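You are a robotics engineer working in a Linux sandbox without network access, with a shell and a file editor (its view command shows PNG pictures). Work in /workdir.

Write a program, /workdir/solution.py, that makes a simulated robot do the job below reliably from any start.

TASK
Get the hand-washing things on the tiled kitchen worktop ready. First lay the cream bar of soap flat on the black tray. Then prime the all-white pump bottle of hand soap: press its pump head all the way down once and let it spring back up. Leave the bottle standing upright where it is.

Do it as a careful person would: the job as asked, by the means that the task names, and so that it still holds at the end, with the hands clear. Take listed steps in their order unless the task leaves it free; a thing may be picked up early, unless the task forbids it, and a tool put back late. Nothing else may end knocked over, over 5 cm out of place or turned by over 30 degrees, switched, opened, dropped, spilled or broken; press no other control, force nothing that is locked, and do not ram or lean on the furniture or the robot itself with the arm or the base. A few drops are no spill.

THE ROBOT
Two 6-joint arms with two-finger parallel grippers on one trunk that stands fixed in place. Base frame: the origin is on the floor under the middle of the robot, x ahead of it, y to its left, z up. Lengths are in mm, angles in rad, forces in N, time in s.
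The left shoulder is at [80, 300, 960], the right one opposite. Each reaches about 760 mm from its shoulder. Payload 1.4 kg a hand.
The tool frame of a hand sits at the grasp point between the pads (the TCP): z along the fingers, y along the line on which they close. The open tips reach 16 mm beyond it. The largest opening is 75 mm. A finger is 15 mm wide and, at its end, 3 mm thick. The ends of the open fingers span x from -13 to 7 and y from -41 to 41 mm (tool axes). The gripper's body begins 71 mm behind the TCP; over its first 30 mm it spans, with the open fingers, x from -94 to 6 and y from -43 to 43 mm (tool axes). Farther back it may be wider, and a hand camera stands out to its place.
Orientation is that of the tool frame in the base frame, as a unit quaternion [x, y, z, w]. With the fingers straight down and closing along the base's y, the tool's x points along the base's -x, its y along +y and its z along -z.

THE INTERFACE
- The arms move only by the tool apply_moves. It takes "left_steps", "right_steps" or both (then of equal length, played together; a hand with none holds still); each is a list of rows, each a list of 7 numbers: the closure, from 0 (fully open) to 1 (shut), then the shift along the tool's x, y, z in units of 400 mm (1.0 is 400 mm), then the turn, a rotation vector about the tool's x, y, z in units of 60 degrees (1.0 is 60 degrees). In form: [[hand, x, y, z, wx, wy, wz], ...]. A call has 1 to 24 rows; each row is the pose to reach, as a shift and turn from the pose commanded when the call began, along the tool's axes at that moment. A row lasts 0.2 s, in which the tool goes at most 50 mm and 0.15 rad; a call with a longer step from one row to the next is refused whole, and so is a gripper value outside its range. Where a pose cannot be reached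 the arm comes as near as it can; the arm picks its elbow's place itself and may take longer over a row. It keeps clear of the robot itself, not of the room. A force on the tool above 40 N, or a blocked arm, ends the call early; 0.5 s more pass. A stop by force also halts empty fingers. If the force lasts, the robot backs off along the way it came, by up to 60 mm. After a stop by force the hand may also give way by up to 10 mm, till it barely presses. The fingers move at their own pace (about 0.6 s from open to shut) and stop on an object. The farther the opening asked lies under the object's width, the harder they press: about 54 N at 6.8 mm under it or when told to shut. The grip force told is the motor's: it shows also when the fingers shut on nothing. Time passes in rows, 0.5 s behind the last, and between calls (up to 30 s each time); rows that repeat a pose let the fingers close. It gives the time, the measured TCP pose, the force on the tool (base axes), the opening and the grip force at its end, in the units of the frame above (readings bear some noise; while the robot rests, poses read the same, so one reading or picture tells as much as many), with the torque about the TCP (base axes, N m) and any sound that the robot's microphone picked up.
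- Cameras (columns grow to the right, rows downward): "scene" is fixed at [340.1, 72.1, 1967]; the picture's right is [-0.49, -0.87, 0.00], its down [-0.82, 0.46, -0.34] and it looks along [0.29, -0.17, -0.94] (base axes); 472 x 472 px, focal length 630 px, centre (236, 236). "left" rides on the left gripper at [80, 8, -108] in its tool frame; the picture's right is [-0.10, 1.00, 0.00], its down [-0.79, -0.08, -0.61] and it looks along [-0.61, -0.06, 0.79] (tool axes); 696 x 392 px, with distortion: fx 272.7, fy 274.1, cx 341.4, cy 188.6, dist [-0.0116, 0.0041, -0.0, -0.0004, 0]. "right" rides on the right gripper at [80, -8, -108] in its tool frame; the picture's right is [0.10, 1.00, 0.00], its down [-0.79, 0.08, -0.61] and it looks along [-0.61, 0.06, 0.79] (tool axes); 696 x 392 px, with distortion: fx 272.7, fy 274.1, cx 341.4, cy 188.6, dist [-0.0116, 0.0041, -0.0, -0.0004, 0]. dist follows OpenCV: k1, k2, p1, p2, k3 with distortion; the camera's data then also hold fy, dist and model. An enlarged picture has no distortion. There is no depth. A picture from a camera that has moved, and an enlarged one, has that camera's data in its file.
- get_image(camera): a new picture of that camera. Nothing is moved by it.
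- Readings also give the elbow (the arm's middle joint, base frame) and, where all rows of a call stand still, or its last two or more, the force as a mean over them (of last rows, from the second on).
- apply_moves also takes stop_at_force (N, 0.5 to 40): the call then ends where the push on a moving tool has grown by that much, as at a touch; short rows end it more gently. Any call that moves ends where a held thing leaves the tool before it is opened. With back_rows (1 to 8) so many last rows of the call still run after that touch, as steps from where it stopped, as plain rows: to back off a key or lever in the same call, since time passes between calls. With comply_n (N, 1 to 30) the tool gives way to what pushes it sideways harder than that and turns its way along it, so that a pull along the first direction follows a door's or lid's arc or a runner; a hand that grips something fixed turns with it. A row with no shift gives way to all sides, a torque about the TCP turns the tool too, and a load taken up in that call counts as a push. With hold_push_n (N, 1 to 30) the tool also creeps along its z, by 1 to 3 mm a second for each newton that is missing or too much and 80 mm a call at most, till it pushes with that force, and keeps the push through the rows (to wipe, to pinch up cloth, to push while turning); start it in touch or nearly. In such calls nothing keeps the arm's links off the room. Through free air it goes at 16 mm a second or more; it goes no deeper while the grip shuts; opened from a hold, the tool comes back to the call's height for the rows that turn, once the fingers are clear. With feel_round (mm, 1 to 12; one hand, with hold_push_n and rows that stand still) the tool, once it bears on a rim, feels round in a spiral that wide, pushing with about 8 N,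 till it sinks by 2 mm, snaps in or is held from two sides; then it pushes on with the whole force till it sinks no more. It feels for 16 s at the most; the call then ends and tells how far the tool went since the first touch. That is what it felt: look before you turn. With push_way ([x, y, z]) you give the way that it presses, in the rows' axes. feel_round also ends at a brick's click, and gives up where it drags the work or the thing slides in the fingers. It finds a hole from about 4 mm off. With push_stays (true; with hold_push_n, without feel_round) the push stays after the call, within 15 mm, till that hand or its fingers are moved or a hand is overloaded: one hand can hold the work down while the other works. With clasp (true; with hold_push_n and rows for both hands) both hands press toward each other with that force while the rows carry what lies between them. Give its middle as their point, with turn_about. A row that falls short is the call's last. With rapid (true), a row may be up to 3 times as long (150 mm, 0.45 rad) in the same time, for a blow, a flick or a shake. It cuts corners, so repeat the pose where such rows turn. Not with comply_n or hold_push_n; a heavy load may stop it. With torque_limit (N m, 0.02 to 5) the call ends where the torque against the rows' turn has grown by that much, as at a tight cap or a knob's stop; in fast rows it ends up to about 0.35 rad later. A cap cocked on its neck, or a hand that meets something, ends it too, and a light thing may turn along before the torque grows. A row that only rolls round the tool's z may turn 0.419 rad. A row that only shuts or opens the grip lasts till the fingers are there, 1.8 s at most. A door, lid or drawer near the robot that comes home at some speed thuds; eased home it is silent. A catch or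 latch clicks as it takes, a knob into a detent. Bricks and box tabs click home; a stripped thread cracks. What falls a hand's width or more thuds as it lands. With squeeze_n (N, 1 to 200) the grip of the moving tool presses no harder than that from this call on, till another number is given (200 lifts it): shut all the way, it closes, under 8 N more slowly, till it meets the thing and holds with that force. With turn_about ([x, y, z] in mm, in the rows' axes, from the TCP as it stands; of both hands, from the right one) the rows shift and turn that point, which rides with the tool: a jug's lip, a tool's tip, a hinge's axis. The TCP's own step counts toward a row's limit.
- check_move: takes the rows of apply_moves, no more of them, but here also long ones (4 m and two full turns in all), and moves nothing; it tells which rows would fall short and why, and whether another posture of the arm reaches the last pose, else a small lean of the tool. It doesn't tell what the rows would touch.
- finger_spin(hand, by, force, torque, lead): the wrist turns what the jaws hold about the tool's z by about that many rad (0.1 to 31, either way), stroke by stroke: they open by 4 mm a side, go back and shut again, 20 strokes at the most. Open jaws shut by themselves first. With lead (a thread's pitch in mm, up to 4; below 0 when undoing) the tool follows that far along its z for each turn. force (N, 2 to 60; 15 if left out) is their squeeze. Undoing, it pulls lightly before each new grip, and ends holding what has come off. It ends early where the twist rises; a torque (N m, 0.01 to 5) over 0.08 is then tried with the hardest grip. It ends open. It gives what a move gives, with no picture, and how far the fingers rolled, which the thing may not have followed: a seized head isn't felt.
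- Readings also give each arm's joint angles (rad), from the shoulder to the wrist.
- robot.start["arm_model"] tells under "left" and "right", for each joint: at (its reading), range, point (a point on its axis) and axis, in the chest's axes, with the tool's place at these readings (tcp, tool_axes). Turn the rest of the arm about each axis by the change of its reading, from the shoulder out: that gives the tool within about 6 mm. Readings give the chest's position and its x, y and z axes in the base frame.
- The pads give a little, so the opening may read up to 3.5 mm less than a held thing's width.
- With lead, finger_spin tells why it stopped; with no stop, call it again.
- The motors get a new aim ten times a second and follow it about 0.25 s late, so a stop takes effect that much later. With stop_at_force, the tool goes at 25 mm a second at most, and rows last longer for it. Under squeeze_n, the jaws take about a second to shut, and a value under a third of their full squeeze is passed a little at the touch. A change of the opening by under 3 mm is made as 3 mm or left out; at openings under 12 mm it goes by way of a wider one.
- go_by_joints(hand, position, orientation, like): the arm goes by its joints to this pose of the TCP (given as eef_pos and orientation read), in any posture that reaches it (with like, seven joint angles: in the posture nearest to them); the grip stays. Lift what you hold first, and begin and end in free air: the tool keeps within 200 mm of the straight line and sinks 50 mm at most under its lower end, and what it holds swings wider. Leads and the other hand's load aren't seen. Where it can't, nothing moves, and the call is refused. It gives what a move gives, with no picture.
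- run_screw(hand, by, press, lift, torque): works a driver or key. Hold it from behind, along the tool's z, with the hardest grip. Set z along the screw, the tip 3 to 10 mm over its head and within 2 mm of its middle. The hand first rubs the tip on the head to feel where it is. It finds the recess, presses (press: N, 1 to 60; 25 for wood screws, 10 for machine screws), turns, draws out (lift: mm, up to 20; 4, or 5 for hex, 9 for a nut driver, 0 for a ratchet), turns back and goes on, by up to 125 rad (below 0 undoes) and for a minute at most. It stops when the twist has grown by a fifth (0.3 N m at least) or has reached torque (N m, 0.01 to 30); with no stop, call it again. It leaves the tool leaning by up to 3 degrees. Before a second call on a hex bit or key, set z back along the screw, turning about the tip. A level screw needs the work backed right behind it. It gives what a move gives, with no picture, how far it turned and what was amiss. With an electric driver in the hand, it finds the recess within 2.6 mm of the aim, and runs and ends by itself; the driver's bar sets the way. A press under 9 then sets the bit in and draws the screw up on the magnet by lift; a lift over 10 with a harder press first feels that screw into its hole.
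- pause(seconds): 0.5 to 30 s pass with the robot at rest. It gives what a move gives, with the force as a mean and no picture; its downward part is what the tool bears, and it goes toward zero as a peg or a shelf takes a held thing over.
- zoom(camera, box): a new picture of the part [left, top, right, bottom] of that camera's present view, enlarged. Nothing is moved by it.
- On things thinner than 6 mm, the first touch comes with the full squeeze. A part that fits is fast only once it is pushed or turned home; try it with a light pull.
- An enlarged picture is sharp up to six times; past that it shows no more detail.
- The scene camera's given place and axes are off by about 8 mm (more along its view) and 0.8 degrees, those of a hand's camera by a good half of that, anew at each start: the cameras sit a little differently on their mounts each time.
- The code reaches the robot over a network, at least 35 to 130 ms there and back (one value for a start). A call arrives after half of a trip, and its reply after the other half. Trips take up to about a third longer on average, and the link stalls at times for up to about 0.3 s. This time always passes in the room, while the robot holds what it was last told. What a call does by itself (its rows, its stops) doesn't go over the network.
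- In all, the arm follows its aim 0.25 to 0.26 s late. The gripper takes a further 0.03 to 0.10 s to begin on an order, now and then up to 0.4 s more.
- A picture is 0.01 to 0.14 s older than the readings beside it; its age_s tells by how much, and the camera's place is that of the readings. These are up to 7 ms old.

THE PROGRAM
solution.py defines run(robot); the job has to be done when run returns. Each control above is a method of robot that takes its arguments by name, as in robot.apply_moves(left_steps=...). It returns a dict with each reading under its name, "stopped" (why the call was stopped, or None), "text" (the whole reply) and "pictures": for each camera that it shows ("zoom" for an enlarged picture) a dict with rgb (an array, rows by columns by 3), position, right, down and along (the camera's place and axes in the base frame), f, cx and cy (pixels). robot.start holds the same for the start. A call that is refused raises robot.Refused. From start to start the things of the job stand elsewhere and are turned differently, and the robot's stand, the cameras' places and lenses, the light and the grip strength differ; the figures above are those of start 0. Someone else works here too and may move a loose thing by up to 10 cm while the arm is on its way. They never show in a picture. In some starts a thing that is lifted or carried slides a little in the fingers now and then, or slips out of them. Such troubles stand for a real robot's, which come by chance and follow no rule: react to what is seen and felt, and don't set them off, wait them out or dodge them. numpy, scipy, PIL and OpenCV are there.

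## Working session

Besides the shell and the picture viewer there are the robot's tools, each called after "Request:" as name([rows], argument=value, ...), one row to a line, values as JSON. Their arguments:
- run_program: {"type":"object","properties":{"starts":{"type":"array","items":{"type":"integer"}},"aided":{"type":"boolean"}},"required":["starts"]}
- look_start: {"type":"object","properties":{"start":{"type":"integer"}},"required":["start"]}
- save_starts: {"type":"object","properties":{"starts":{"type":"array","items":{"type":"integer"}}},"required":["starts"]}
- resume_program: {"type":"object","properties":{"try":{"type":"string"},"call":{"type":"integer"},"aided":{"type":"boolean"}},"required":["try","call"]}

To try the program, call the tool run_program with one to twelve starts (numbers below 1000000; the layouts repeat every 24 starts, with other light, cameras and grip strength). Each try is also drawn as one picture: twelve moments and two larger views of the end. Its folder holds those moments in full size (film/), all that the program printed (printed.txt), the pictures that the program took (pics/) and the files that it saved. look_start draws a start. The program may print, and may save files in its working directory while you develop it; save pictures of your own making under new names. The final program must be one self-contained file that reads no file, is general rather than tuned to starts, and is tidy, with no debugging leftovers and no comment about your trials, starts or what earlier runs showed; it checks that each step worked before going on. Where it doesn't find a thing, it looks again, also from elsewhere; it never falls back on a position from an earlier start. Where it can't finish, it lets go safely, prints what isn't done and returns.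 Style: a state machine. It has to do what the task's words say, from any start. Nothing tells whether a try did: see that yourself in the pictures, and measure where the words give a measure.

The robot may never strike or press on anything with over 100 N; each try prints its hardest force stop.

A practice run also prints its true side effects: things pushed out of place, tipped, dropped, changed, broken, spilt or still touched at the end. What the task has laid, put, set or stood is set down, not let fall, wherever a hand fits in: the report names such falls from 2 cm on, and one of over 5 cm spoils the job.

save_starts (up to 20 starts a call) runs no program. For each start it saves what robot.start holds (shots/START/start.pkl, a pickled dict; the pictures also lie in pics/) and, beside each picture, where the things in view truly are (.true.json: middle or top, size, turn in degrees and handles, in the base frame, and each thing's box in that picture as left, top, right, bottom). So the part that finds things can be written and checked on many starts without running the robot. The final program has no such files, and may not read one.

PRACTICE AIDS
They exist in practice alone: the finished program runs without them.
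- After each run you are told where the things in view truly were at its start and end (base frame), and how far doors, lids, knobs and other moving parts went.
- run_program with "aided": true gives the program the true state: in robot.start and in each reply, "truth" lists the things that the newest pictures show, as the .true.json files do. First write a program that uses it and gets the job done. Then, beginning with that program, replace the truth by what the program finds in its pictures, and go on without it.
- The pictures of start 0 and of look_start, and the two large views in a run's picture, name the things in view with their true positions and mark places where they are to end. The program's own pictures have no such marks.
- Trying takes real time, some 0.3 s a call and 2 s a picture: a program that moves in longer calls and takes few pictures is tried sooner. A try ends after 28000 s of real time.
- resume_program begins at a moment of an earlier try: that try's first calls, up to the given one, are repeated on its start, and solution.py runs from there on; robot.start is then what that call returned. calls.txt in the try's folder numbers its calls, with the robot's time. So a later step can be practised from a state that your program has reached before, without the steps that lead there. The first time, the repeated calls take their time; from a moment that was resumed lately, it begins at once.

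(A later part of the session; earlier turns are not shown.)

```bash
cd /workdir; cat parts/p1*.py; cat parts/p2*.py
```

```text
"""Lay the bar of soap flat on the tray, then prime the pump bottle with one full stroke.

Places are kept in the frame of the overhead camera. Each arm is tied to that frame by
finding the worktop's tile pattern in its own camera. Lengths are in mm, angles in rad.
"""
import copy
import itertools
from dataclasses import dataclass

import cv2
import numpy as np
from scipy.optimize import least_squares, minimize
from scipy.spatial.transform import Rotation

DEG = np.pi / 180
UP = np.array([0.0, 0.0, 1.0])

# The worktop and the things on it.
TOP = 880.0
FRONT = 520.0
BACK = 1000.0
SOAP_HALF = np.array([37.5, 24.0])
SOAP_HEIGHT = 24.0
SOAP_CORNER = 10.0
SOAP_WEIGHT = 0.8
TRAY_HALF = np.array([150.0, 100.0])
TRAY_CORNER = 18.0
TRAY_FLOOR = TOP + 5
TRAY_RIM = TOP + 18
TRAY_WALL = 6.0
BOTTLE_HALF = np.array([25.0, 25.0])
BOTTLE_HEIGHT = 120.0
PUMP_HEIGHT = 172.0
PUMP_RADIUS = 11.5
SPOUT = 45.0
PUMP_STROKE = 13.0
HEAD = TRAY_FLOOR + PUMP_HEIGHT
PRESS_FORCE = 27.0

# The arm: links from the shoulder to the wrist, and places in the tool frame.
LINKS = np.array([[0.0, 0.0, 264.0], [-60.0, 0.0, 245.0], [0.0, 0.0, 74.0]])
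SHOULDER = np.array([20.0, 0.0, 0.0])
WRIST_TO_TCP = np.array([44.0, 0.0, 166.0])
STIFFNESS = np.array([80e3, 80e3, 80e3, 10e3, 10e3, 10e3])  # N mm / rad
PLAY = np.radians([0.15, 1.0, 0.3, 0.4, 0.2, 0.2])  # how far friction keeps a joint behind its aim
WRIST_GIVE = 0.55  # a joint much farther from its aim counts as blocked
TIP = np.array([3.0, 0.0, 16.0])
OPENING = 75.0


class Trouble(Exception):
    """A step did not work out."""


# ---------------------------------------------------------------- geometry

def turn(axis, angle):
    """Rotation matrices about the x (0), y (1) or z (2) axis."""
    angle = np.asarray(angle, float)
    i, j = (axis + 1) % 3, (axis + 2) % 3
    R = np.zeros(angle.shape + (3, 3))
    R[..., axis, axis] = 1
    R[..., i, i] = R[..., j, j] = np.cos(angle)
    R[..., j, i] = np.sin(angle)
    R[..., i, j] = -np.sin(angle)
    return R


def apply(R, v):
    return np.einsum('...ij,...j->...i', R, v)


def transposed(R):
    return np.swapaxes(R, -1, -2)


def matrix(rotvec):
    rotvec = np.asarray(rotvec, float)
    return Rotation.from_rotvec(rotvec.reshape(-1, 3)).as_matrix().reshape(rotvec.shape + (3,))


def rotvec(R):
    return Rotation.from_matrix(R.reshape(-1, 3, 3)).as_rotvec().reshape(R.shape[:-1])


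def attitude(heading, tilt, roll=0.0):
    """Tool axes for fingers that lean by tilt from straight down toward heading."""
    return turn(2, heading) @ turn(1, np.pi - np.asarray(tilt)) @ turn(2, roll)


def level(heading):
    """The level unit vector with this heading."""
    heading = np.asarray(heading, float)
    return np.stack([np.cos(heading), np.sin(heading), 0 * heading], -1)


def half_turns(angle):
    """The angle less whole half turns, between -90 and 90 degrees."""
    return (angle + np.pi / 2) % np.pi - np.pi / 2


def combinations(*values):
    """All combinations of the values, as one flat array for each."""
    return [a.ravel() for a in np.meshgrid(*values, indexing='ij')]


def local(place, points):
    """Level coordinates of points along and across a thing at place = (x, y, yaw)."""
    place = np.asarray(place, float)
    d = points[..., :2] - place[..., :2]
    c, s = np.cos(place[..., 2]), np.sin(place[..., 2])
    return np.stack([c * d[..., 0] + s * d[..., 1], c * d[..., 1] - s * d[..., 0]], -1)


def placed(place, points):
    """Points given relative to a thing at place = (x, y, yaw), in the base frame."""
    place = np.asarray(place, float)
    return apply(turn(2, place[..., 2]), points) + place * [1, 1, 0]


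def outside(uv, half, corner):
    """Signed distance from a rectangle with rounded corners."""
    d = np.abs(uv) - half + corner
    return np.linalg.norm(np.maximum(d, 0), axis=-1) + np.minimum(d.max(-1), 0) - corner


def outline(half, corner, z=0.0, steps=4):
    """Corner points of a level rectangle with rounded corners."""
    arcs = []
    for k, sign in enumerate(([1, 1], [-1, 1], [-1, -1], [1, -1])):
        arc = corner * level((k + np.linspace(0, 1, steps)) * np.pi / 2)
        arcs.append(arc + np.r_[(half - corner) * sign, z])
    return np.concatenate(arcs)


class Kinematics:
    """Closed-form model of one arm; all joint angles are zero when it points straight up."""
    JOINTS = [0, 1, 3, 4, 5, 6]
    ZERO = np.array([0, 0, 0, 0, np.pi / 2, 0])
    STRAIGHT = np.arctan2(-LINKS[1, 0], LINKS[1, 2])

    def __init__(self, start, hand):
        model = start['arm_model'][hand]
        mirror = np.sign(model['axis'][0][2])
        self.sign = np.array([mirror, 1, 1, 1, mirror, mirror])
        self.base = np.r_[model['point'][0][:2], model['point'][1][2]] + start['chest position']
        ends = [self.angles(end) for end in np.transpose(model['range'])]
        self.low, self.high = np.min(ends, 0), np.max(ends, 0)
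        self.low[2] = self.STRAIGHT

    def angles(self, readings):
        return (np.asarray(readings)[self.JOINTS] - self.ZERO) * self.sign

    def chain(self, q):
        """Tool place and axes, and a point on each joint's axis with its direction."""
        yaw = turn(2, q[..., 0])
        points = [np.broadcast_to(self.base, q.shape[:-1] + (3,)), self.base + yaw @ SHOULDER]
        for link, pitch in zip(LINKS, np.moveaxis(np.cumsum(q[..., 1:4], -1), -1, 0)):
            frame = yaw @ turn(1, pitch)
            points.append(points[-1] + frame @ link)
        R = frame @ turn(0, q[..., 4]) @ turn(2, q[..., 5])
        axes = [yaw[..., 2]] + 3 * [yaw[..., 1]] + [frame[..., 0], R[..., 2]]
        return points[-1] + R @ WRIST_TO_TCP, R, np.stack(points + points[-1:], -2), np.stack(axes, -2)

    def forward(self, q):
        return self.chain(q)[:2]

    def jacobian(self, q, point=np.zeros(3)):
        p, R, points, axes = self.chain(q)
        lever = (p + R @ point)[..., None, :] - points
        return transposed(np.concatenate([np.cross(axes, lever), axes], -1))

    def inverse(self, p, R):
        """Joint angles for a tool pose, with the elbow up; straight where it is too far."""
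        wrist = p - R @ WRIST_TO_TCP - self.base
        yaw = np.arctan2(wrist[..., 1], wrist[..., 0])
        M = turn(2, -yaw) @ R
        pitch = np.arctan2(M[..., 0, 2], M[..., 2, 2]) % (2 * np.pi)
        swing = -np.arcsin(np.clip(M[..., 1, 2], -1, 1))
        roll = np.arctan2(M[..., 1, 0], M[..., 1, 1])
        out = np.hypot(wrist[..., 0], wrist[..., 1]) - SHOULDER[0] - LINKS[2, 2] * np.sin(pitch)
        rise = wrist[..., 2] - LINKS[2, 2] * np.cos(pitch)
        upper, fore = np.linalg.norm(LINKS[:2], axis=1)
        bend = np.arccos(np.clip((out ** 2 + rise ** 2 - upper ** 2 - fore ** 2) / (2 * upper * fore), -1, 1))
        shoulder = np.arctan2(out, rise) - np.arctan2(fore * np.sin(bend), upper + fore * np.cos(bend))
        elbow = bend + self.STRAIGHT
        return np.stack([yaw, shoulder, elbow, pitch - shoulder - elbow, swing, roll], -1)

    def bent(self, q):
        """The posture with the elbow kept from straight and the hand's height and attitude as they are."""
        return q + np.multiply.outer(np.maximum(self.STRAIGHT + 0.14 - q[..., 2], 0), [0, -0.49, 1, -0.51, 0, 0])

    def give(self, q, force):
        """How far the soft joints' aims have to lead for the fingertip to push upward with this force."""
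        return self.jacobian(q, TIP)[..., 2, :] * np.asarray(force)[..., None] / STIFFNESS

    def slack(self, q):
        """How far the joints are from their limits and the elbow from straight."""
        return np.minimum(q - self.low, self.high - q).min(-1)

    def bearing(self, p):
        return np.arctan2(p[..., 1] - self.base[1], p[..., 0] - self.base[0])

    def distance(self, p):
        return np.linalg.norm(p[..., :2] - self.base[:2], axis=-1)


# ---------------------------------------------------------------- pictures

def blur(image, sigma):
    return cv2.GaussianBlur(image, (0, 0), sigma)


def sample(image, uv):
    """The image's values at these pixel places."""
    flat = np.reshape(uv, (-1, 2)).astype(np.float32)
    maps = np.resize(flat, (-(-len(flat) // 256), 256, 2))
    values = cv2.remap(image, maps, None, cv2.INTER_LINEAR, borderMode=cv2.BORDER_REPLICATE)
    return values.reshape((-1,) + image.shape[2:])[:len(flat)].reshape(uv.shape[:-1] + image.shape[2:])


class View:
    """A picture with its camera. Its tones are brightness, blueness and redness, as logarithms."""

    def __init__(self, picture):
        r, g, b = np.moveaxis(np.log(picture['rgb'].astype(np.float32) + 12), -1, 0)
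        self.tones = np.dstack([(r + g) / 2, b - (r + g) / 2, r - g])
        self.size = np.array(r.shape[::-1])
        self.p = np.array(picture['position'], float)
        self.R = Rotation.from_matrix(np.c_[picture['right'], picture['down'], picture['along']]).as_matrix()
        self.focal = np.array([picture['f'], picture.get('fy', picture['f'])])
        self.centre = np.array([picture['cx'], picture['cy']]) - 0.5
        self.k1, self.k2 = picture.get('dist', (0, 0))[:2]
        self.hidden = None

    def moved(self, p, R):
        view = copy.copy(self)
        view.p, view.R = p, R
        return view

    def behind(self, balls):
        """The view without what these balls (x, y, z, radius) hide."""
        view = copy.copy(self)
        view.hidden = np.zeros(self.tones.shape[:2], np.float32)
        depths = (balls[:, :3] - self.p) @ self.R[:, 2]
        for (u, v), radius, depth in zip(self.project(balls[:, :3]), balls[:, 3], depths):
            if depth > radius:
                cv2.circle(view.hidden, (round(u), round(v)), round(self.focal[0] * radius / depth), 1, -1)
        return view

    def stretch(self, xy):
        r2 = np.minimum((xy ** 2).sum(-1, keepdims=True), 4)
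        return 1 + self.k1 * r2 + self.k2 * r2 ** 2

    def project(self, points):
        d = (points - self.p) @ self.R
        xy = d[..., :2] / np.maximum(d[..., 2:], 1)
        return xy * self.stretch(xy) * self.focal + self.centre

    def ray(self, uv):
        xy = (uv - self.centre) / self.focal
        xy = xy / self.stretch(xy)
        return np.concatenate([xy, np.ones_like(xy[..., :1])], -1) @ self.R.T

    def shows(self, uv):
        inside = ((uv > 1) & (uv < self.size - 2)).all(-1)
        return inside if self.hidden is None else inside & (sample(self.hidden, uv) == 0)

    def scale(self, point):
        """Pixels to a millimetre at this point."""
        return self.focal[0] / np.linalg.norm(point - self.p)

    def plan(self, points):
        """The tones at these points, and which of them are in view."""
        uv = self.project(points)
        return sample(self.tones, uv), self.shows(uv)


def ground(step, z):
    """A grid over the part of the worktop that matters."""
    x, y = np.meshgrid(np.arange(420, 1080, step), np.arange(-560, 440, step), indexing='ij')
    return np.dstack([x, y, np.full(x.shape, z)])


def stencil(half, corner, yaw, step, grow=0.0):
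    """The cells of a plan that a rounded rectangle covers, grown by some millimetres."""
    n = int((np.hypot(*half) + 30) / step)
    cells = np.dstack(np.meshgrid(*2 * [np.arange(-n, n + 1) * step], indexing='ij'))
    return (outside(local([0, 0, yaw], cells), half, corner) < grow).astype(np.float32)


def mean_under(image, mask):
    return cv2.filter2D(image, -1, mask / mask.sum(), borderType=cv2.BORDER_REPLICATE)


def peaks(scores, points, yaws, count, apart):
    """The best (score, place) pairs in plans of scores, one plan for each yaw."""
    best, which = np.max(scores, 0), np.argmax(scores, 0)
    best[(points[..., 0] < FRONT) | (points[..., 0] > BACK)] = -np.inf
    places = []
    for _ in range(count):
        cell = np.unravel_index(best.argmax(), best.shape)
        places.append((best[cell], np.r_[points[cell][:2], yaws[which[cell]]]))
        best[np.linalg.norm(points - points[cell], axis=-1) < apart] = -np.inf
    return places


# ---------------------------------------------------------------- finding things

def block(half, corner, low, high, bevel):
    """The corner points of an upright block with rounded edges."""
    rings = []
    for angle in np.radians([0, 45, 90]):
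        inset, rise = bevel * (1 - np.cos(angle)), bevel * (1 - np.sin(angle))
        rings += [outline(half - inset, max(corner - inset, 0), z) for z in (low + rise, high - rise)]
    return np.concatenate(rings)


def drum(radius, low, high):
    return np.concatenate([outline(np.full(2, radius), radius, z, steps=6) for z in (low, high)])


SOAP_SHAPE = [block(SOAP_HALF, SOAP_CORNER, 0, SOAP_HEIGHT, 9)]
TRAY_SHAPE = [outline(TRAY_HALF - 0.8, TRAY_CORNER, TRAY_RIM - TOP - 2)]
PUMP_SHAPE = [drum(PUMP_RADIUS, PUMP_HEIGHT - 11, PUMP_HEIGHT), drum(13.5, BOTTLE_HEIGHT + 10, BOTTLE_HEIGHT + 24),
              drum(4, BOTTLE_HEIGHT + 20, PUMP_HEIGHT - 5)]
BOTTLE_SHAPE = [block(BOTTLE_HALF, 7, 0, BOTTLE_HEIGHT, 5), *PUMP_SHAPE[:2]]


def silhouette(view, shape, place, base):
    """Pixels along the outline of a thing made of convex parts, and their outward normals."""
    hulls = []
    for part in shape:
        corners = view.project(placed(place, part) + base * UP).astype(np.float32)
        corners = cv2.convexHull(corners, clockwise=False)[:, 0]
        sides = np.roll(corners, -1, 0) - corners
        lengths = np.linalg.norm(sides, axis=1) + 1e-6
        hulls.append((corners, sides, lengths, sides[:, ::-1] * [1, -1] / lengths[:, None]))
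    points, normals = [], []
    for hull, count in zip(hulls, (96, 32, 32, 32)):
        corners, sides, lengths, outward = hull
        ends = np.cumsum(lengths)
        along = (np.arange(count) + 0.5) / count * ends[-1]
        k = np.searchsorted(ends, along)
        uv = corners[k] + sides[k] * (1 - (ends[k] - along) / lengths[k])[:, None]
        seen = view.shows(uv)
        for other in hulls:
            if other is not hull:
                seen &= ((uv[:, None] - other[0]) * other[3]).sum(-1).max(1) > 0
        points.append(uv[seen])
        normals.append(outward[k][seen])
    return np.concatenate(points), np.concatenate(normals)


def share_in_sight(view, shape, place, base):
    """How much of a thing's outline the view would show."""
    return len(silhouette(view, shape, place, base)[0]) / (64 + 32 * len(shape))


def fit_outline(view, shape, guess, merit, spread, offsets=([0], [0], [0], [0]), gaps=(3.5, 1.2)):
    """The place and base height at which the outline has most merit, and that merit.

    The search begins at the guess (x, y, yaw, base height) with all combinations of the offsets.
    merit(inner, outer) judges the tones at a coarse and then a fine gap to both sides of the outline.
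    """
    spread = np.array(spread, float)
    free = np.flatnonzero(spread)
    scale = view.scale(guess[[0, 1, 3]])
    states = list(guess + np.transpose(combinations(*offsets)))
    for gap, keep, share in zip(gaps, (3, 1), (1.0, 0.3)):
        gap = max(gap * scale, 1.3)
        tones = blur(view.tones, gap / 1.5)

        def loss(step, start):
            state = start.copy()
            state[free] += step * spread[free] * share
            uv, normals = silhouette(view, shape, state[:3], state[3])
            if len(uv) < 20:
                return 0.0
            return -np.mean(merit(sample(tones, uv - gap * normals), sample(tones, uv + gap * normals)))

        simplex = np.vstack([np.zeros(len(free)), np.eye(len(free))])
        fits = []
        for state in sorted(states, key=lambda s: loss(simplex[0], s))[:keep]:
            found = minimize(loss, simplex[0], (state,), 'Nelder-Mead',
                             options=dict(initial_simplex=simplex, xatol=0.06, fatol=1))
            state[free] += found.x * spread[free] * share
            fits.append((found.fun, state))
        least, state = min(fits, key=lambda fit: fit[0])
        states = [state]
    return state[:3], state[3], -least


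def contrast(inner, outer):
    """How clearly two sets of tones differ, from 0 to 1."""
    return np.tanh(np.linalg.norm((inner - outer) * [5, 10, 10], axis=-1))


def tray_places(view):
    """Likely places of the tray: a dark rectangle with a bright surround."""
    points = ground(4.0, TRAY_RIM)
    tones, seen = view.plan(points)
    dark = np.where(seen, tones[..., 0] < np.percentile(tones[seen, 0], 85) - 0.85, 0.5).astype(np.float32)
    yaws = np.arange(0, 180, 4) * DEG
    scores = []
    for yaw in yaws:
        core, inner, outer = (stencil(TRAY_HALF, TRAY_CORNER, yaw, 4.0, grow) for grow in (-25, 0, 20))
        scores.append(mean_under(dark, core) + mean_under(dark, inner - core) - 2 * mean_under(dark, outer - inner))
    return peaks(scores, points, yaws, 2, 80)


def fit_tray(view, guess, rise=0):
    """The tray's place near the guess, the height it seems to stand at, and a merit."""
    return fit_outline(view, TRAY_SHAPE, np.r_[guess, TOP], lambda inner, outer: np.tanh((outer - inner)[:, 0]),
                       (5, 5, 0.04, rise))


def tile_tones(view):
    """The usual brightness of the tiles, their usual blueness and that of the white ones."""
    tones = view.tones[::4, ::4].reshape(-1, 3)
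    tones = tones[tones[:, 0] > np.percentile(tones[:, 0], 92) - 0.3]
    return np.median(tones[:, 0]), np.median(tones[:, 1]), np.percentile(tones[:, 1], 95)


def soap_places(view):
    """Likely places of the soap: a bright patch of one even colour, as yellow as most tiles."""
    bright, usual, _ = tile_tones(view)
    points = ground(2.0, TOP + SOAP_HEIGHT - 5)
    rows, columns = np.nonzero(view.shows(view.project(points)))
    points = points[rows.min():rows.max() + 1, columns.min():columns.max() + 1]
    tones, seen = view.plan(points)
    tones = blur(tones, 0.8)
    yaws = np.arange(0, 180, 15) * DEG
    scores = []
    for yaw in yaws:
        mask = stencil(SOAP_HALF, SOAP_CORNER, yaw, 2.0, -4)
        mean = mean_under(tones, mask)
        spread = np.sqrt(np.maximum(mean_under(tones ** 2, mask) - mean ** 2, 0))
        odd = np.maximum(np.abs(mean[..., 1] - usual + 0.02) - 0.08, 0) + np.maximum(bright - 0.1 - mean[..., 0], 0) / 3
        scores.append(-(spread @ [0.1, 1, 0.5]) - 0.3 * odd - 0.2 * mean_under(1 - seen.astype(np.float32), mask))
    return peaks(scores, points, yaws, 2, 50)


def fit_soap(view, guess, base, shift=5.0):
    """The soap's place near the guess, and a merit: one even colour within a clear outline."""
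    def merit(inner, outer):
        usual = np.median(inner, 0)
        uneven = np.abs(inner[:, 1] - usual[1]) / 0.1 + 3 * np.maximum(usual[0] - inner[:, 0] - 0.3, 0)
        return contrast(inner, outer) - np.tanh(uneven ** 2)

    offsets = np.outer([shift, shift, 0.15], [-1, 0, 1])
    place, _, merit = fit_outline(view, SOAP_SHAPE, np.r_[guess, base], merit, (5, 5, 0.1, 0), (*offsets, [0]))
    top = np.transpose(combinations(np.arange(-28, 29, 4), np.arange(-15, 16, 3), [base + SOAP_HEIGHT - 2]))
    blue = view.plan(placed(place, top))[0][:, 1]
    return place, merit - 10 * np.percentile(np.abs(blue - np.median(blue)), 80)


def bottle_places(view, tray):
    """Likely places of the bottle: a white upright block, looked for on the tray first."""
    bright, _, white = tile_tones(view)
    tones = blur(view.tones, 0.8)
    whiteness = np.exp(-(np.minimum(tones[..., 1] - white + 0.03, 0) / 0.09) ** 2) * (tones[..., 0] > bright - 0.8)
    points = ground(5.0, TRAY_FLOOR)
    ring = level(np.arange(10) * np.pi / 5)
    heights = np.linspace(0, BOTTLE_HEIGHT, 6)[:, None, None] * UP

    def white_at(offsets):
        uv = view.project(points[:, :, None] + offsets.reshape(-1, 3))
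        return (sample(whiteness.astype(np.float32), uv) * view.shows(uv)).mean(-1)

    on_tray = outside(local(tray, points), TRAY_HALF, TRAY_CORNER) < -25
    score = white_at(heights + 20 * ring) - 0.6 * white_at(heights + 48 * ring) + 0.3 * on_tray
    return peaks([score], points, [0.0], 5, 60)


def fit_bottle(view, guess):
    """The bottle's place near the guess, and a merit: whiter or brighter than what lies behind."""
    def merit(inner, outer):
        return np.tanh(np.maximum((inner - outer) @ [1, 4, 0], 0))

    offsets = [-6, 0, 6], [-6, 0, 6], np.arange(0, 90, 15) * DEG, [0]
    place, _, merit = fit_outline(view, BOTTLE_SHAPE, np.r_[guess, TRAY_FLOOR], merit, (5, 5, 0.1, 0), offsets)
    return place, merit


def fit_pump(view, head):
    """The middle of the pump head's top as a hand's camera sees it near the given point, and a merit."""
    def merit(inner, outer):
        hues = inner[..., 1:] - np.median(inner[..., 1:], -2, keepdims=True)
        return contrast(inner, outer) - np.tanh((hues ** 2).sum(-1) / 0.15 ** 2)

    guess = np.r_[head[:2], 0, head[2] - PUMP_HEIGHT]
    uv, normals = silhouette(view, PUMP_SHAPE, guess[:3], guess[3])
    if len(uv) < 40:
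        return head, 0.0
    scale = view.scale(head)
    tones, steps = blur(view.tones, scale), np.arange(-20, 20.1, 1.0) * scale
    shifts = np.transpose(combinations(steps, steps))[:, None]
    merits = merit(sample(tones, uv + shifts - 2 * scale * normals), sample(tones, uv + shifts + 2 * scale * normals))
    ray = view.ray(view.project(head) + shifts[(merits * view.shows(uv + shifts)).mean(1).argmax(), 0])
    guess[[0, 1, 3]] += view.p + ray * np.linalg.norm(head - view.p) / np.linalg.norm(ray) - head
    place, base, merit = fit_outline(view, PUMP_SHAPE, guess, merit, (3, 3, 0, 3), gaps=(1.5, 0.8))
    return np.r_[place[:2], base + PUMP_HEIGHT], merit
```

```bash
cd /workdir; cat parts/p3*.py; cat parts/p4*.py
```

```text
class Tiles:
    """The worktop's tile pattern as seen from above; it tells where a hand's camera truly is."""
    STEP = 1.5
    PATCH = 15

    def __init__(self, views):
        self.points = ground(self.STEP, TOP)
        self.pattern = np.zeros(self.points.shape[:2], np.float32)
        self.seen = np.zeros(self.pattern.shape, bool)
        tiled = np.zeros(self.pattern.shape, np.uint8)
        for view in views:
            tones, seen = view.plan(self.points)
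            bright, usual, _ = tile_tones(view)
            self.pattern[seen] = self.detail(tones[..., 1], seen)[seen]
            tiled[seen] = ((tones[..., 0] > bright - 0.5) & (tones[..., 2] < 0.25))[seen]
            self.seen |= seen
        tiled = cv2.morphologyEx(tiled, cv2.MORPH_CLOSE, np.ones((9, 9), np.uint8))
        self.tiled = cv2.morphologyEx(tiled, cv2.MORPH_OPEN, np.ones((15, 15), np.uint8))
        self.room_map = cv2.distanceTransform(self.tiled, cv2.DIST_L2, 5) * self.STEP

    def detail(self, blue, seen):
        weight = seen.astype(np.float32)
        fine, coarse = (blur(blue * weight, size / self.STEP) / np.maximum(blur(weight, size / self.STEP), 1e-3)
                        for size in (1.5, 10))
        return (fine - coarse) * weight

    def room(self, points):
        """How far these points lie inside the tiled top, away from sink, hob, tray and edge."""
        return sample(self.room_map, ((points[..., :2] - self.points[0, 0, :2]) / self.STEP)[..., ::-1])

    def in_sight(self, view, points):
        """Which points of the worktop a hand's camera sees from near and steeply enough."""
        d = points - view.p
        near = np.hypot(d[..., 0], d[..., 1]) < min(330, 5.5 * (view.p[2] - TOP))
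        return near & (d @ view.R[:, 2] > 20) & view.shows(view.project(points))

    def matches(self, view, search):
        """Where patches of the picture fall on the worktop, and where they are in the pattern."""
        half, n = self.PATCH, int(search / self.STEP)
        seen = self.in_sight(view, self.points)
        detail = self.detail(view.plan(self.points)[0][..., 1], seen)
        whole = cv2.blur(seen.astype(np.float32), (2 * half + 1,) * 2, borderType=cv2.BORDER_CONSTANT) > 0.9
        pattern = np.pad(self.pattern, n)
        pairs = []
        for i, j in np.argwhere(whole[::11, ::11]) * 11:
            patch = detail[i - half:i + half + 1, j - half:j + half + 1]
            if patch.shape != (2 * half + 1,) * 2 or patch.std() < 0.008:
                continue
            area = pattern[i - half:i + half + 1 + 2 * n, j - half:j + half + 1 + 2 * n]
            likeness = cv2.matchTemplate(area, patch, cv2.TM_CCOEFF_NORMED)
            a, b = np.unravel_index(likeness.argmax(), likeness.shape)
            if likeness[a, b] > 0.55 and 0 < a < 2 * n and 0 < b < 2 * n:
                before, peak, after = np.transpose([likeness[a - 1:a + 2, b], likeness[a, b - 1:b + 2]])
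                shift = np.array([a, b]) - n + 0.5 * (before - after) / np.minimum(before - 2 * peak + after, -1e-6)
                pairs.append((self.points[i, j], self.points[i, j] + np.r_[shift * self.STEP, 0]))
        return np.reshape(pairs, (-1, 2, 3)).transpose(1, 0, 2)

    @staticmethod
    def resect(view, expected, seen_at, truly_at, tolerance):
        """The view moved so that most patches fall on their places, and how many of them do."""
        rays = (seen_at - view.p) @ view.R
        rng = np.random.default_rng(0)

        def misses(p, R):
            d = rays @ R.T
            return (p + d * (TOP - p[2]) / np.minimum(d[:, 2:], -1e-3) - truly_at)[:, :2]

        agree, pose = np.zeros(len(rays), bool), None
        for _ in range(250 if len(rays) >= 6 else 0):
            k = rng.choice(len(rays), 3, replace=False)
            _, turns, shifts = cv2.solveP3P(truly_at[k] - view.p, rays[k, :2] / rays[k, 2:], np.eye(3), None,
                                            cv2.SOLVEPNP_AP3P)
            for r, t in zip(turns, shifts):
                R = cv2.Rodrigues(r)[0].T
                p = view.p - R @ t.ravel()
                if np.linalg.norm(p - expected.p) < 70 and np.trace(R.T @ expected.R) > 1 + 2 * np.cos(13 * DEG):
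                    near = np.linalg.norm(misses(p, R), axis=1) < tolerance
                    if near.sum() > agree.sum():
                        agree, pose = near, (p, R)
        if agree.sum() < 6:
            return view, 0

        def nudged(v):
            return pose[0] + v[:3], matrix(v[3:] / 150) @ pose[1]

        best = least_squares(lambda v: misses(*nudged(v))[agree].ravel(), np.zeros(6), loss='soft_l1',
                             f_scale=tolerance / 4)
        return view.moved(*nudged(best.x)), agree.sum()

    def locate(self, expected):
        """The view from where it was truly taken, or None if too few tiles are known again."""
        for pitch, rise in (0, 0), (4, 0), (-4, 0), (0, -15), (0, 15), (4, -15), (-4, 15), (8, 0), (-8, 0):
            view = expected.moved(expected.p + rise * UP, expected.R @ turn(0, pitch * DEG))
            for search, tolerance in (50, 5), (14, 3), (6, 1.5):
                seen_at, truly_at = self.matches(view, search)
                view, count = self.resect(view, expected, seen_at, truly_at, tolerance)
                if not count:
                    break
            if count >= max(20, 0.5 * len(seen_at)):
                return view
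        return None


FINGER_EDGE = np.array([[7, 45.7, -18.7], [7, 42.4, -4.7], [7, 39.5, 12.5], [5, 38.8, 16], [1, 37.2, 15.7],
                        [-9.5, 37.4, 10.3], [-29, 37.8, -12.7]])


def finger_offset(views):
    """How far the open fingers seem to lie from their place, in views given in the tool frame."""
    steps = np.r_[np.arange(0.1, 2, 0.15), np.arange(2.25, 4, 0.3), np.arange(4.2, 6, 0.12)]
    edge, ahead = (np.transpose([np.interp(steps + lead, range(len(FINGER_EDGE)), c) for c in FINGER_EDGE.T])
                   for lead in (0, 0.02))
    edge, ahead = (np.stack([points, points * [1, -1, 1]]) for points in (edge, ahead))
    along = views[0].project(ahead) - views[0].project(edge)
    normals = along[..., ::-1] * [1, -1] / np.linalg.norm(along, axis=-1, keepdims=True)
    tones = [blur(view.tones, 0.8) for view in views]

    def merit(offsets, gap):
        uv = views[0].project(edge + offsets[..., None, None, :])
        return np.mean([contrast(sample(t, uv - gap * normals) / 3, sample(t, uv + gap * normals) / 3).mean((-1, -2))
                        for t in tones], 0)

    across = np.arange(-14, 14.1, 1.0)
    offsets = np.transpose(combinations(across, across, np.arange(-15, 16, 3.0))) @ views[0].R.T
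    best = offsets[merit(offsets, 1.8).argmax()]
    found = minimize(lambda offset: -merit(offset, 1.0), best, method='Nelder-Mead',
                     options=dict(initial_simplex=best + np.eye(4, 3), xatol=0.1, fatol=1))
    return found.x, -found.fun


# ---------------------------------------------------------------- moving an arm

# The hand as balls (x, y, z, radius) in the tool frame; a finger's y counts from its pad.
FINGER_BALLS = np.array([[3, 1, 13, 3], [2, 2, 3, 4.5], [0, 3, -8, 6], [-1, 4, -20, 7], [-2, 8, -35, 8],
                         [-6, 1, 9, 3], [-3, 13, -52, 9], [-3, 17, -66, 9], [-17, 2, -4, 4], [-30, 4, -22, 6],
                         [-52, 8, -42, 8], [-75, 14, -62, 12]])
BODY_BALLS = np.r_[np.transpose(combinations([-86, -44, -2], [-35, 0, 35], [-79], [9])),
                   np.transpose(combinations([-82, -6], [-32, 32], [-97], [13])),
                   [[80, -10, -108, 19], [80, 10, -108, 19], [55, 0, -115, 14], [28, 0, -118, 15],
                    [-44, 0, -125, 36], [-44, 0, -166, 40]]]
FOREARM_RADIUS = 39.0
RELEASE = 59.0


def hand_balls(opening):
    fingers = [(FINGER_BALLS + [0, opening / 2, 0, 0]) * [1, side, 1, 1] for side in (1, -1)]
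    return np.vstack(fingers + [BODY_BALLS])


def line(poses, steps):
    """Poses along straight legs through the given ones, without the first."""
    poses = np.asarray(poses, float)
    shares = np.linspace(0, 1, steps + 1)[1:, None]
    return np.concatenate([a + (b - a) * shares for a, b in zip(poses[:-1], poses[1:])])


def tool_frame(pose):
    """Place and axes of the tool for a pose: the fingertip's x, y, z, then heading, tilt and roll."""
    R = attitude(pose[..., 3], pose[..., 4], pose[..., 5])
    return pose[..., :3] - R @ TIP, R


def raised(pose, height):
    return pose + np.multiply.outer(height, [0, 0, 1, 0, 0, 0])


class Calibration:
    """How an arm truly stands: offsets of its six joints and its base, which vary with posture."""
    STEADY = np.r_[np.radians([1.2, 1.0, 1.2, 3.5, 2.5, 2.5]), 16, 16, 4] ** 2
    VARYING = np.r_[np.full(3, 0.4 * DEG), np.full(3, 0.8 * DEG), 1.5, 1.5, 1] ** 2
    NOISE = np.r_[0.8, 0.8, 0.8, np.full(3, 0.4 * DEG)] ** 2
    REACH = 0.7

    def __init__(self, kinematics):
        self.kinematics = kinematics
        self.postures, self.frames, self.weights = np.zeros((0, 6)), [], np.zeros((0, 9))

    def covariance(self, q):
        likeness = np.exp(-((q[..., None, :] - self.postures) ** 2).sum(-1) / (2 * self.REACH ** 2))
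        return self.STEADY + likeness[..., None] * self.VARYING

    def offsets(self, q):
        return (self.covariance(q) * self.weights).sum(-2)

    def frame(self, q):
        """The true place and axes of the tool at these joint readings."""
        offsets = self.offsets(q)
        p, R = self.kinematics.forward(q + offsets[..., :6])
        return p + offsets[..., 6:], R

    def readings(self, p, R):
        """The joint readings at which the tool is truly at this place."""
        q = self.kinematics.inverse(p, R)
        for _ in range(3):
            offsets = self.offsets(q)
            q = self.kinematics.inverse(p - offsets[..., 6:], R) - offsets[..., :6]
        return q

    def learn(self, q, p, R):
        """Take in that the tool was seen at this place with these joint readings."""
        self.postures, self.weights = np.vstack([self.postures, q]), np.vstack([self.weights, np.zeros(9)])
        self.frames.append((p, R))
        n = len(self.frames)
        seen_p, seen_R = map(np.array, zip(*self.frames))
        for _ in range(3):
            offsets = self.offsets(self.postures)
            p, R = self.frame(self.postures)
            H = np.dstack([self.kinematics.jacobian(self.postures + offsets[:, :6]), np.tile(np.eye(6, 3), (n, 1, 1))])
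            misses = np.c_[seen_p - p, rotvec(seen_R @ transposed(R))] + apply(H, offsets)
            gram = np.einsum('iak,ijk,jbk->iajb', H, self.covariance(self.postures), H).reshape(6 * n, 6 * n)
            shares = np.linalg.solve(gram + np.diag(np.tile(self.NOISE, n)), misses.ravel())
            self.weights = apply(transposed(H), shares.reshape(n, 6))


class Arm:
    """One arm with its gripper and camera. Its poses are true ones, in the overhead camera's frame."""

    def __init__(self, robot, hand):
        self.robot, self.hand = robot, hand
        self.kinematics = Kinematics(robot.start, hand)
        self.calibration = Calibration(self.kinematics)
        self.closure = self.load = 0.0
        self.note(robot.start)
        self.aim = self.q
        p, R = self.kinematics.forward(self.q)
        view = View(robot.start['pictures'][hand])
        self.first_view = view.moved(R.T @ (view.p - p), R.T @ view.R)
        self.camera_place = self.first_view.p
        outward = np.sign(self.kinematics.base[1]) * 10 * DEG
        self.home = np.r_[self.kinematics.base[:2] + 320 * level(outward)[:2], 985, outward, 35 * DEG, 0]

    def note(self, reply):
        self.q = self.kinematics.angles(reply[self.hand + '_joint angles'])
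        self.opening = reply[self.hand + '_opening']

    def pose(self):
        p, R = self.calibration.frame(self.q)
        return np.r_[p + R @ TIP, np.arctan2(R[1, 2], R[0, 2]), np.arccos(-R[2, 2]), np.arctan2(R[2, 1], -R[2, 0])]

    def base_offset(self):
        return self.calibration.offsets(self.q)[6:]

    def joints(self, pose):
        """The true joint angles for these poses."""
        p, R = tool_frame(pose)
        return self.kinematics.inverse(p - self.base_offset(), R)

    def readings(self, pose):
        return self.kinematics.bent(self.calibration.readings(*tool_frame(pose)))

    def holds_soap(self):
        return self.closure == 1 and 2 * SOAP_HALF[1] - 8 < self.opening < 2 * SOAP_HALF[1] + 12

    def balls(self):
        """The arm and what it holds as generous balls (x, y, z, radius)."""
        p, R, joints, _ = self.kinematics.chain(self.q + self.calibration.offsets(self.q)[:6])
        links, hand = line(joints[1:5], 6), hand_balls(self.opening)
        if self.holds_soap():
            hand = np.r_[hand, [[*TIP, 40]]]
        return np.c_[np.r_[links, p + hand[:, :3] @ R.T] + self.base_offset(),
                     np.r_[np.full(len(links), 50), hand[:, 3] + 10]]

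    def send(self, aims, **options):
        """Play one row for each set of joint aims. Gives why the robot stopped, or None."""
        for first in range(0, len(aims), 24):
            p0, R0 = self.kinematics.forward(self.aim)
            part = self.kinematics.bent(aims[first:first + 24])
            p, R = self.kinematics.forward(part)
            rows = np.c_[np.full(len(p), self.closure), (p - p0) @ R0 / 400, rotvec(R0.T @ R) / (60 * DEG)]
            reply = self.robot.apply_moves(**{self.hand + '_steps': rows.tolist()}, **options)
            self.note(reply)
            self.aim = self.q if reply['stopped'] else part[-1]
            if reply['stopped']:
                return reply['stopped']
        return None

    def follow(self, aims, stride):
        """Go through these joint aims, at most stride mm a row and gently at both ends."""
        aims = np.vstack([self.aim, aims])
        p, R = self.kinematics.forward(aims)
        lengths = np.max([np.linalg.norm(np.diff(p, axis=0), axis=1),
                          330 * np.linalg.norm(rotvec(transposed(R[:-1]) @ R[1:]), axis=1),
                          160 * np.abs(np.diff(aims, axis=0)).max(1)], 0)
        way = np.r_[0, np.cumsum(lengths + 1e-6)]
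        strides = np.r_[0.5, np.ones(int(way[-1] / stride)), 0.5]
        marks = np.r_[np.cumsum(strides) / strides.sum(), 1] * way[-1]
        stopped = self.send(np.transpose([np.interp(marks, way, joint) for joint in aims.T]))
        if stopped:
            raise Trouble(f'the {self.hand} arm {stopped}')

    def move(self, *poses, stride=30):
        """Move along straight legs through these poses; the aims lead by the joints' friction and load."""
        goals = self.readings(line([self.pose(), *poses], max(32 // len(poses), 2)))
        lead, aims = self.aim - self.q - self.kinematics.give(self.q, self.load), []
        for goal, step in zip(goals, np.diff([self.q, *goals], axis=0)):
            lead = np.clip(lead + 3 * step, -PLAY, PLAY)
            aims.append(goal + lead)
        self.follow(aims + self.kinematics.give(goals, self.load), stride)

    def settle(self, pose, tolerance=2.0):
        """Shift the aim until the fingertip has come to rest at this pose."""
        goal = self.readings(pose)
        for _ in range(5):
            if np.linalg.norm(self.kinematics.jacobian(goal, TIP)[:3] @ (goal - self.q)) < tolerance:
                break
            self.follow([self.aim + goal - self.q], 10)

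    def go_home(self):
        """Go the last stretch to the home pose by the joints, which also fixes the aim anew."""
        p, R = tool_frame(self.home)
        self.note(self.robot.go_by_joints(hand=self.hand, position=p.tolist(),
                                          orientation=Rotation.from_matrix(R).as_quat().tolist()))
        self.aim = self.kinematics.inverse(p, R)

    def grip(self, closure):
        self.closure = closure
        self.send(np.tile(self.aim, (5, 1)))
        self.load = SOAP_WEIGHT * self.holds_soap()

    def picture(self):
        """What the hand's camera sees, placed where the arm is thought to be."""
        p, R = self.calibration.frame(self.q)
        view = View(self.robot.get_image(camera=self.hand)['pictures'][self.hand])
        fingers = hand_balls(self.opening)[:2 * len(FINGER_BALLS)]
        view = view.moved(p + R @ self.camera_place, R @ self.first_view.R)
        return view.behind(np.c_[p + fingers[:, :3] @ R.T, fingers[:, 3] + 3])

    def find_fingers(self):
        """Correct the camera's place on the hand by where it sees the open fingers."""
        view = self.picture().moved(self.first_view.p, self.first_view.R)
        offset, merit = finger_offset([self.first_view, view])
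        if merit > 0.3:
            self.camera_place = self.first_view.p - offset

    def look(self, tiles):
        """A picture from the hand, and whether its tiles told where the hand truly is."""
        expected = self.picture()
        view = tiles.locate(expected)
        if view is None:
            return expected, False
        R = view.R @ self.first_view.R.T
        self.calibration.learn(self.q, view.p - R @ self.camera_place, R)
        return view, True
```

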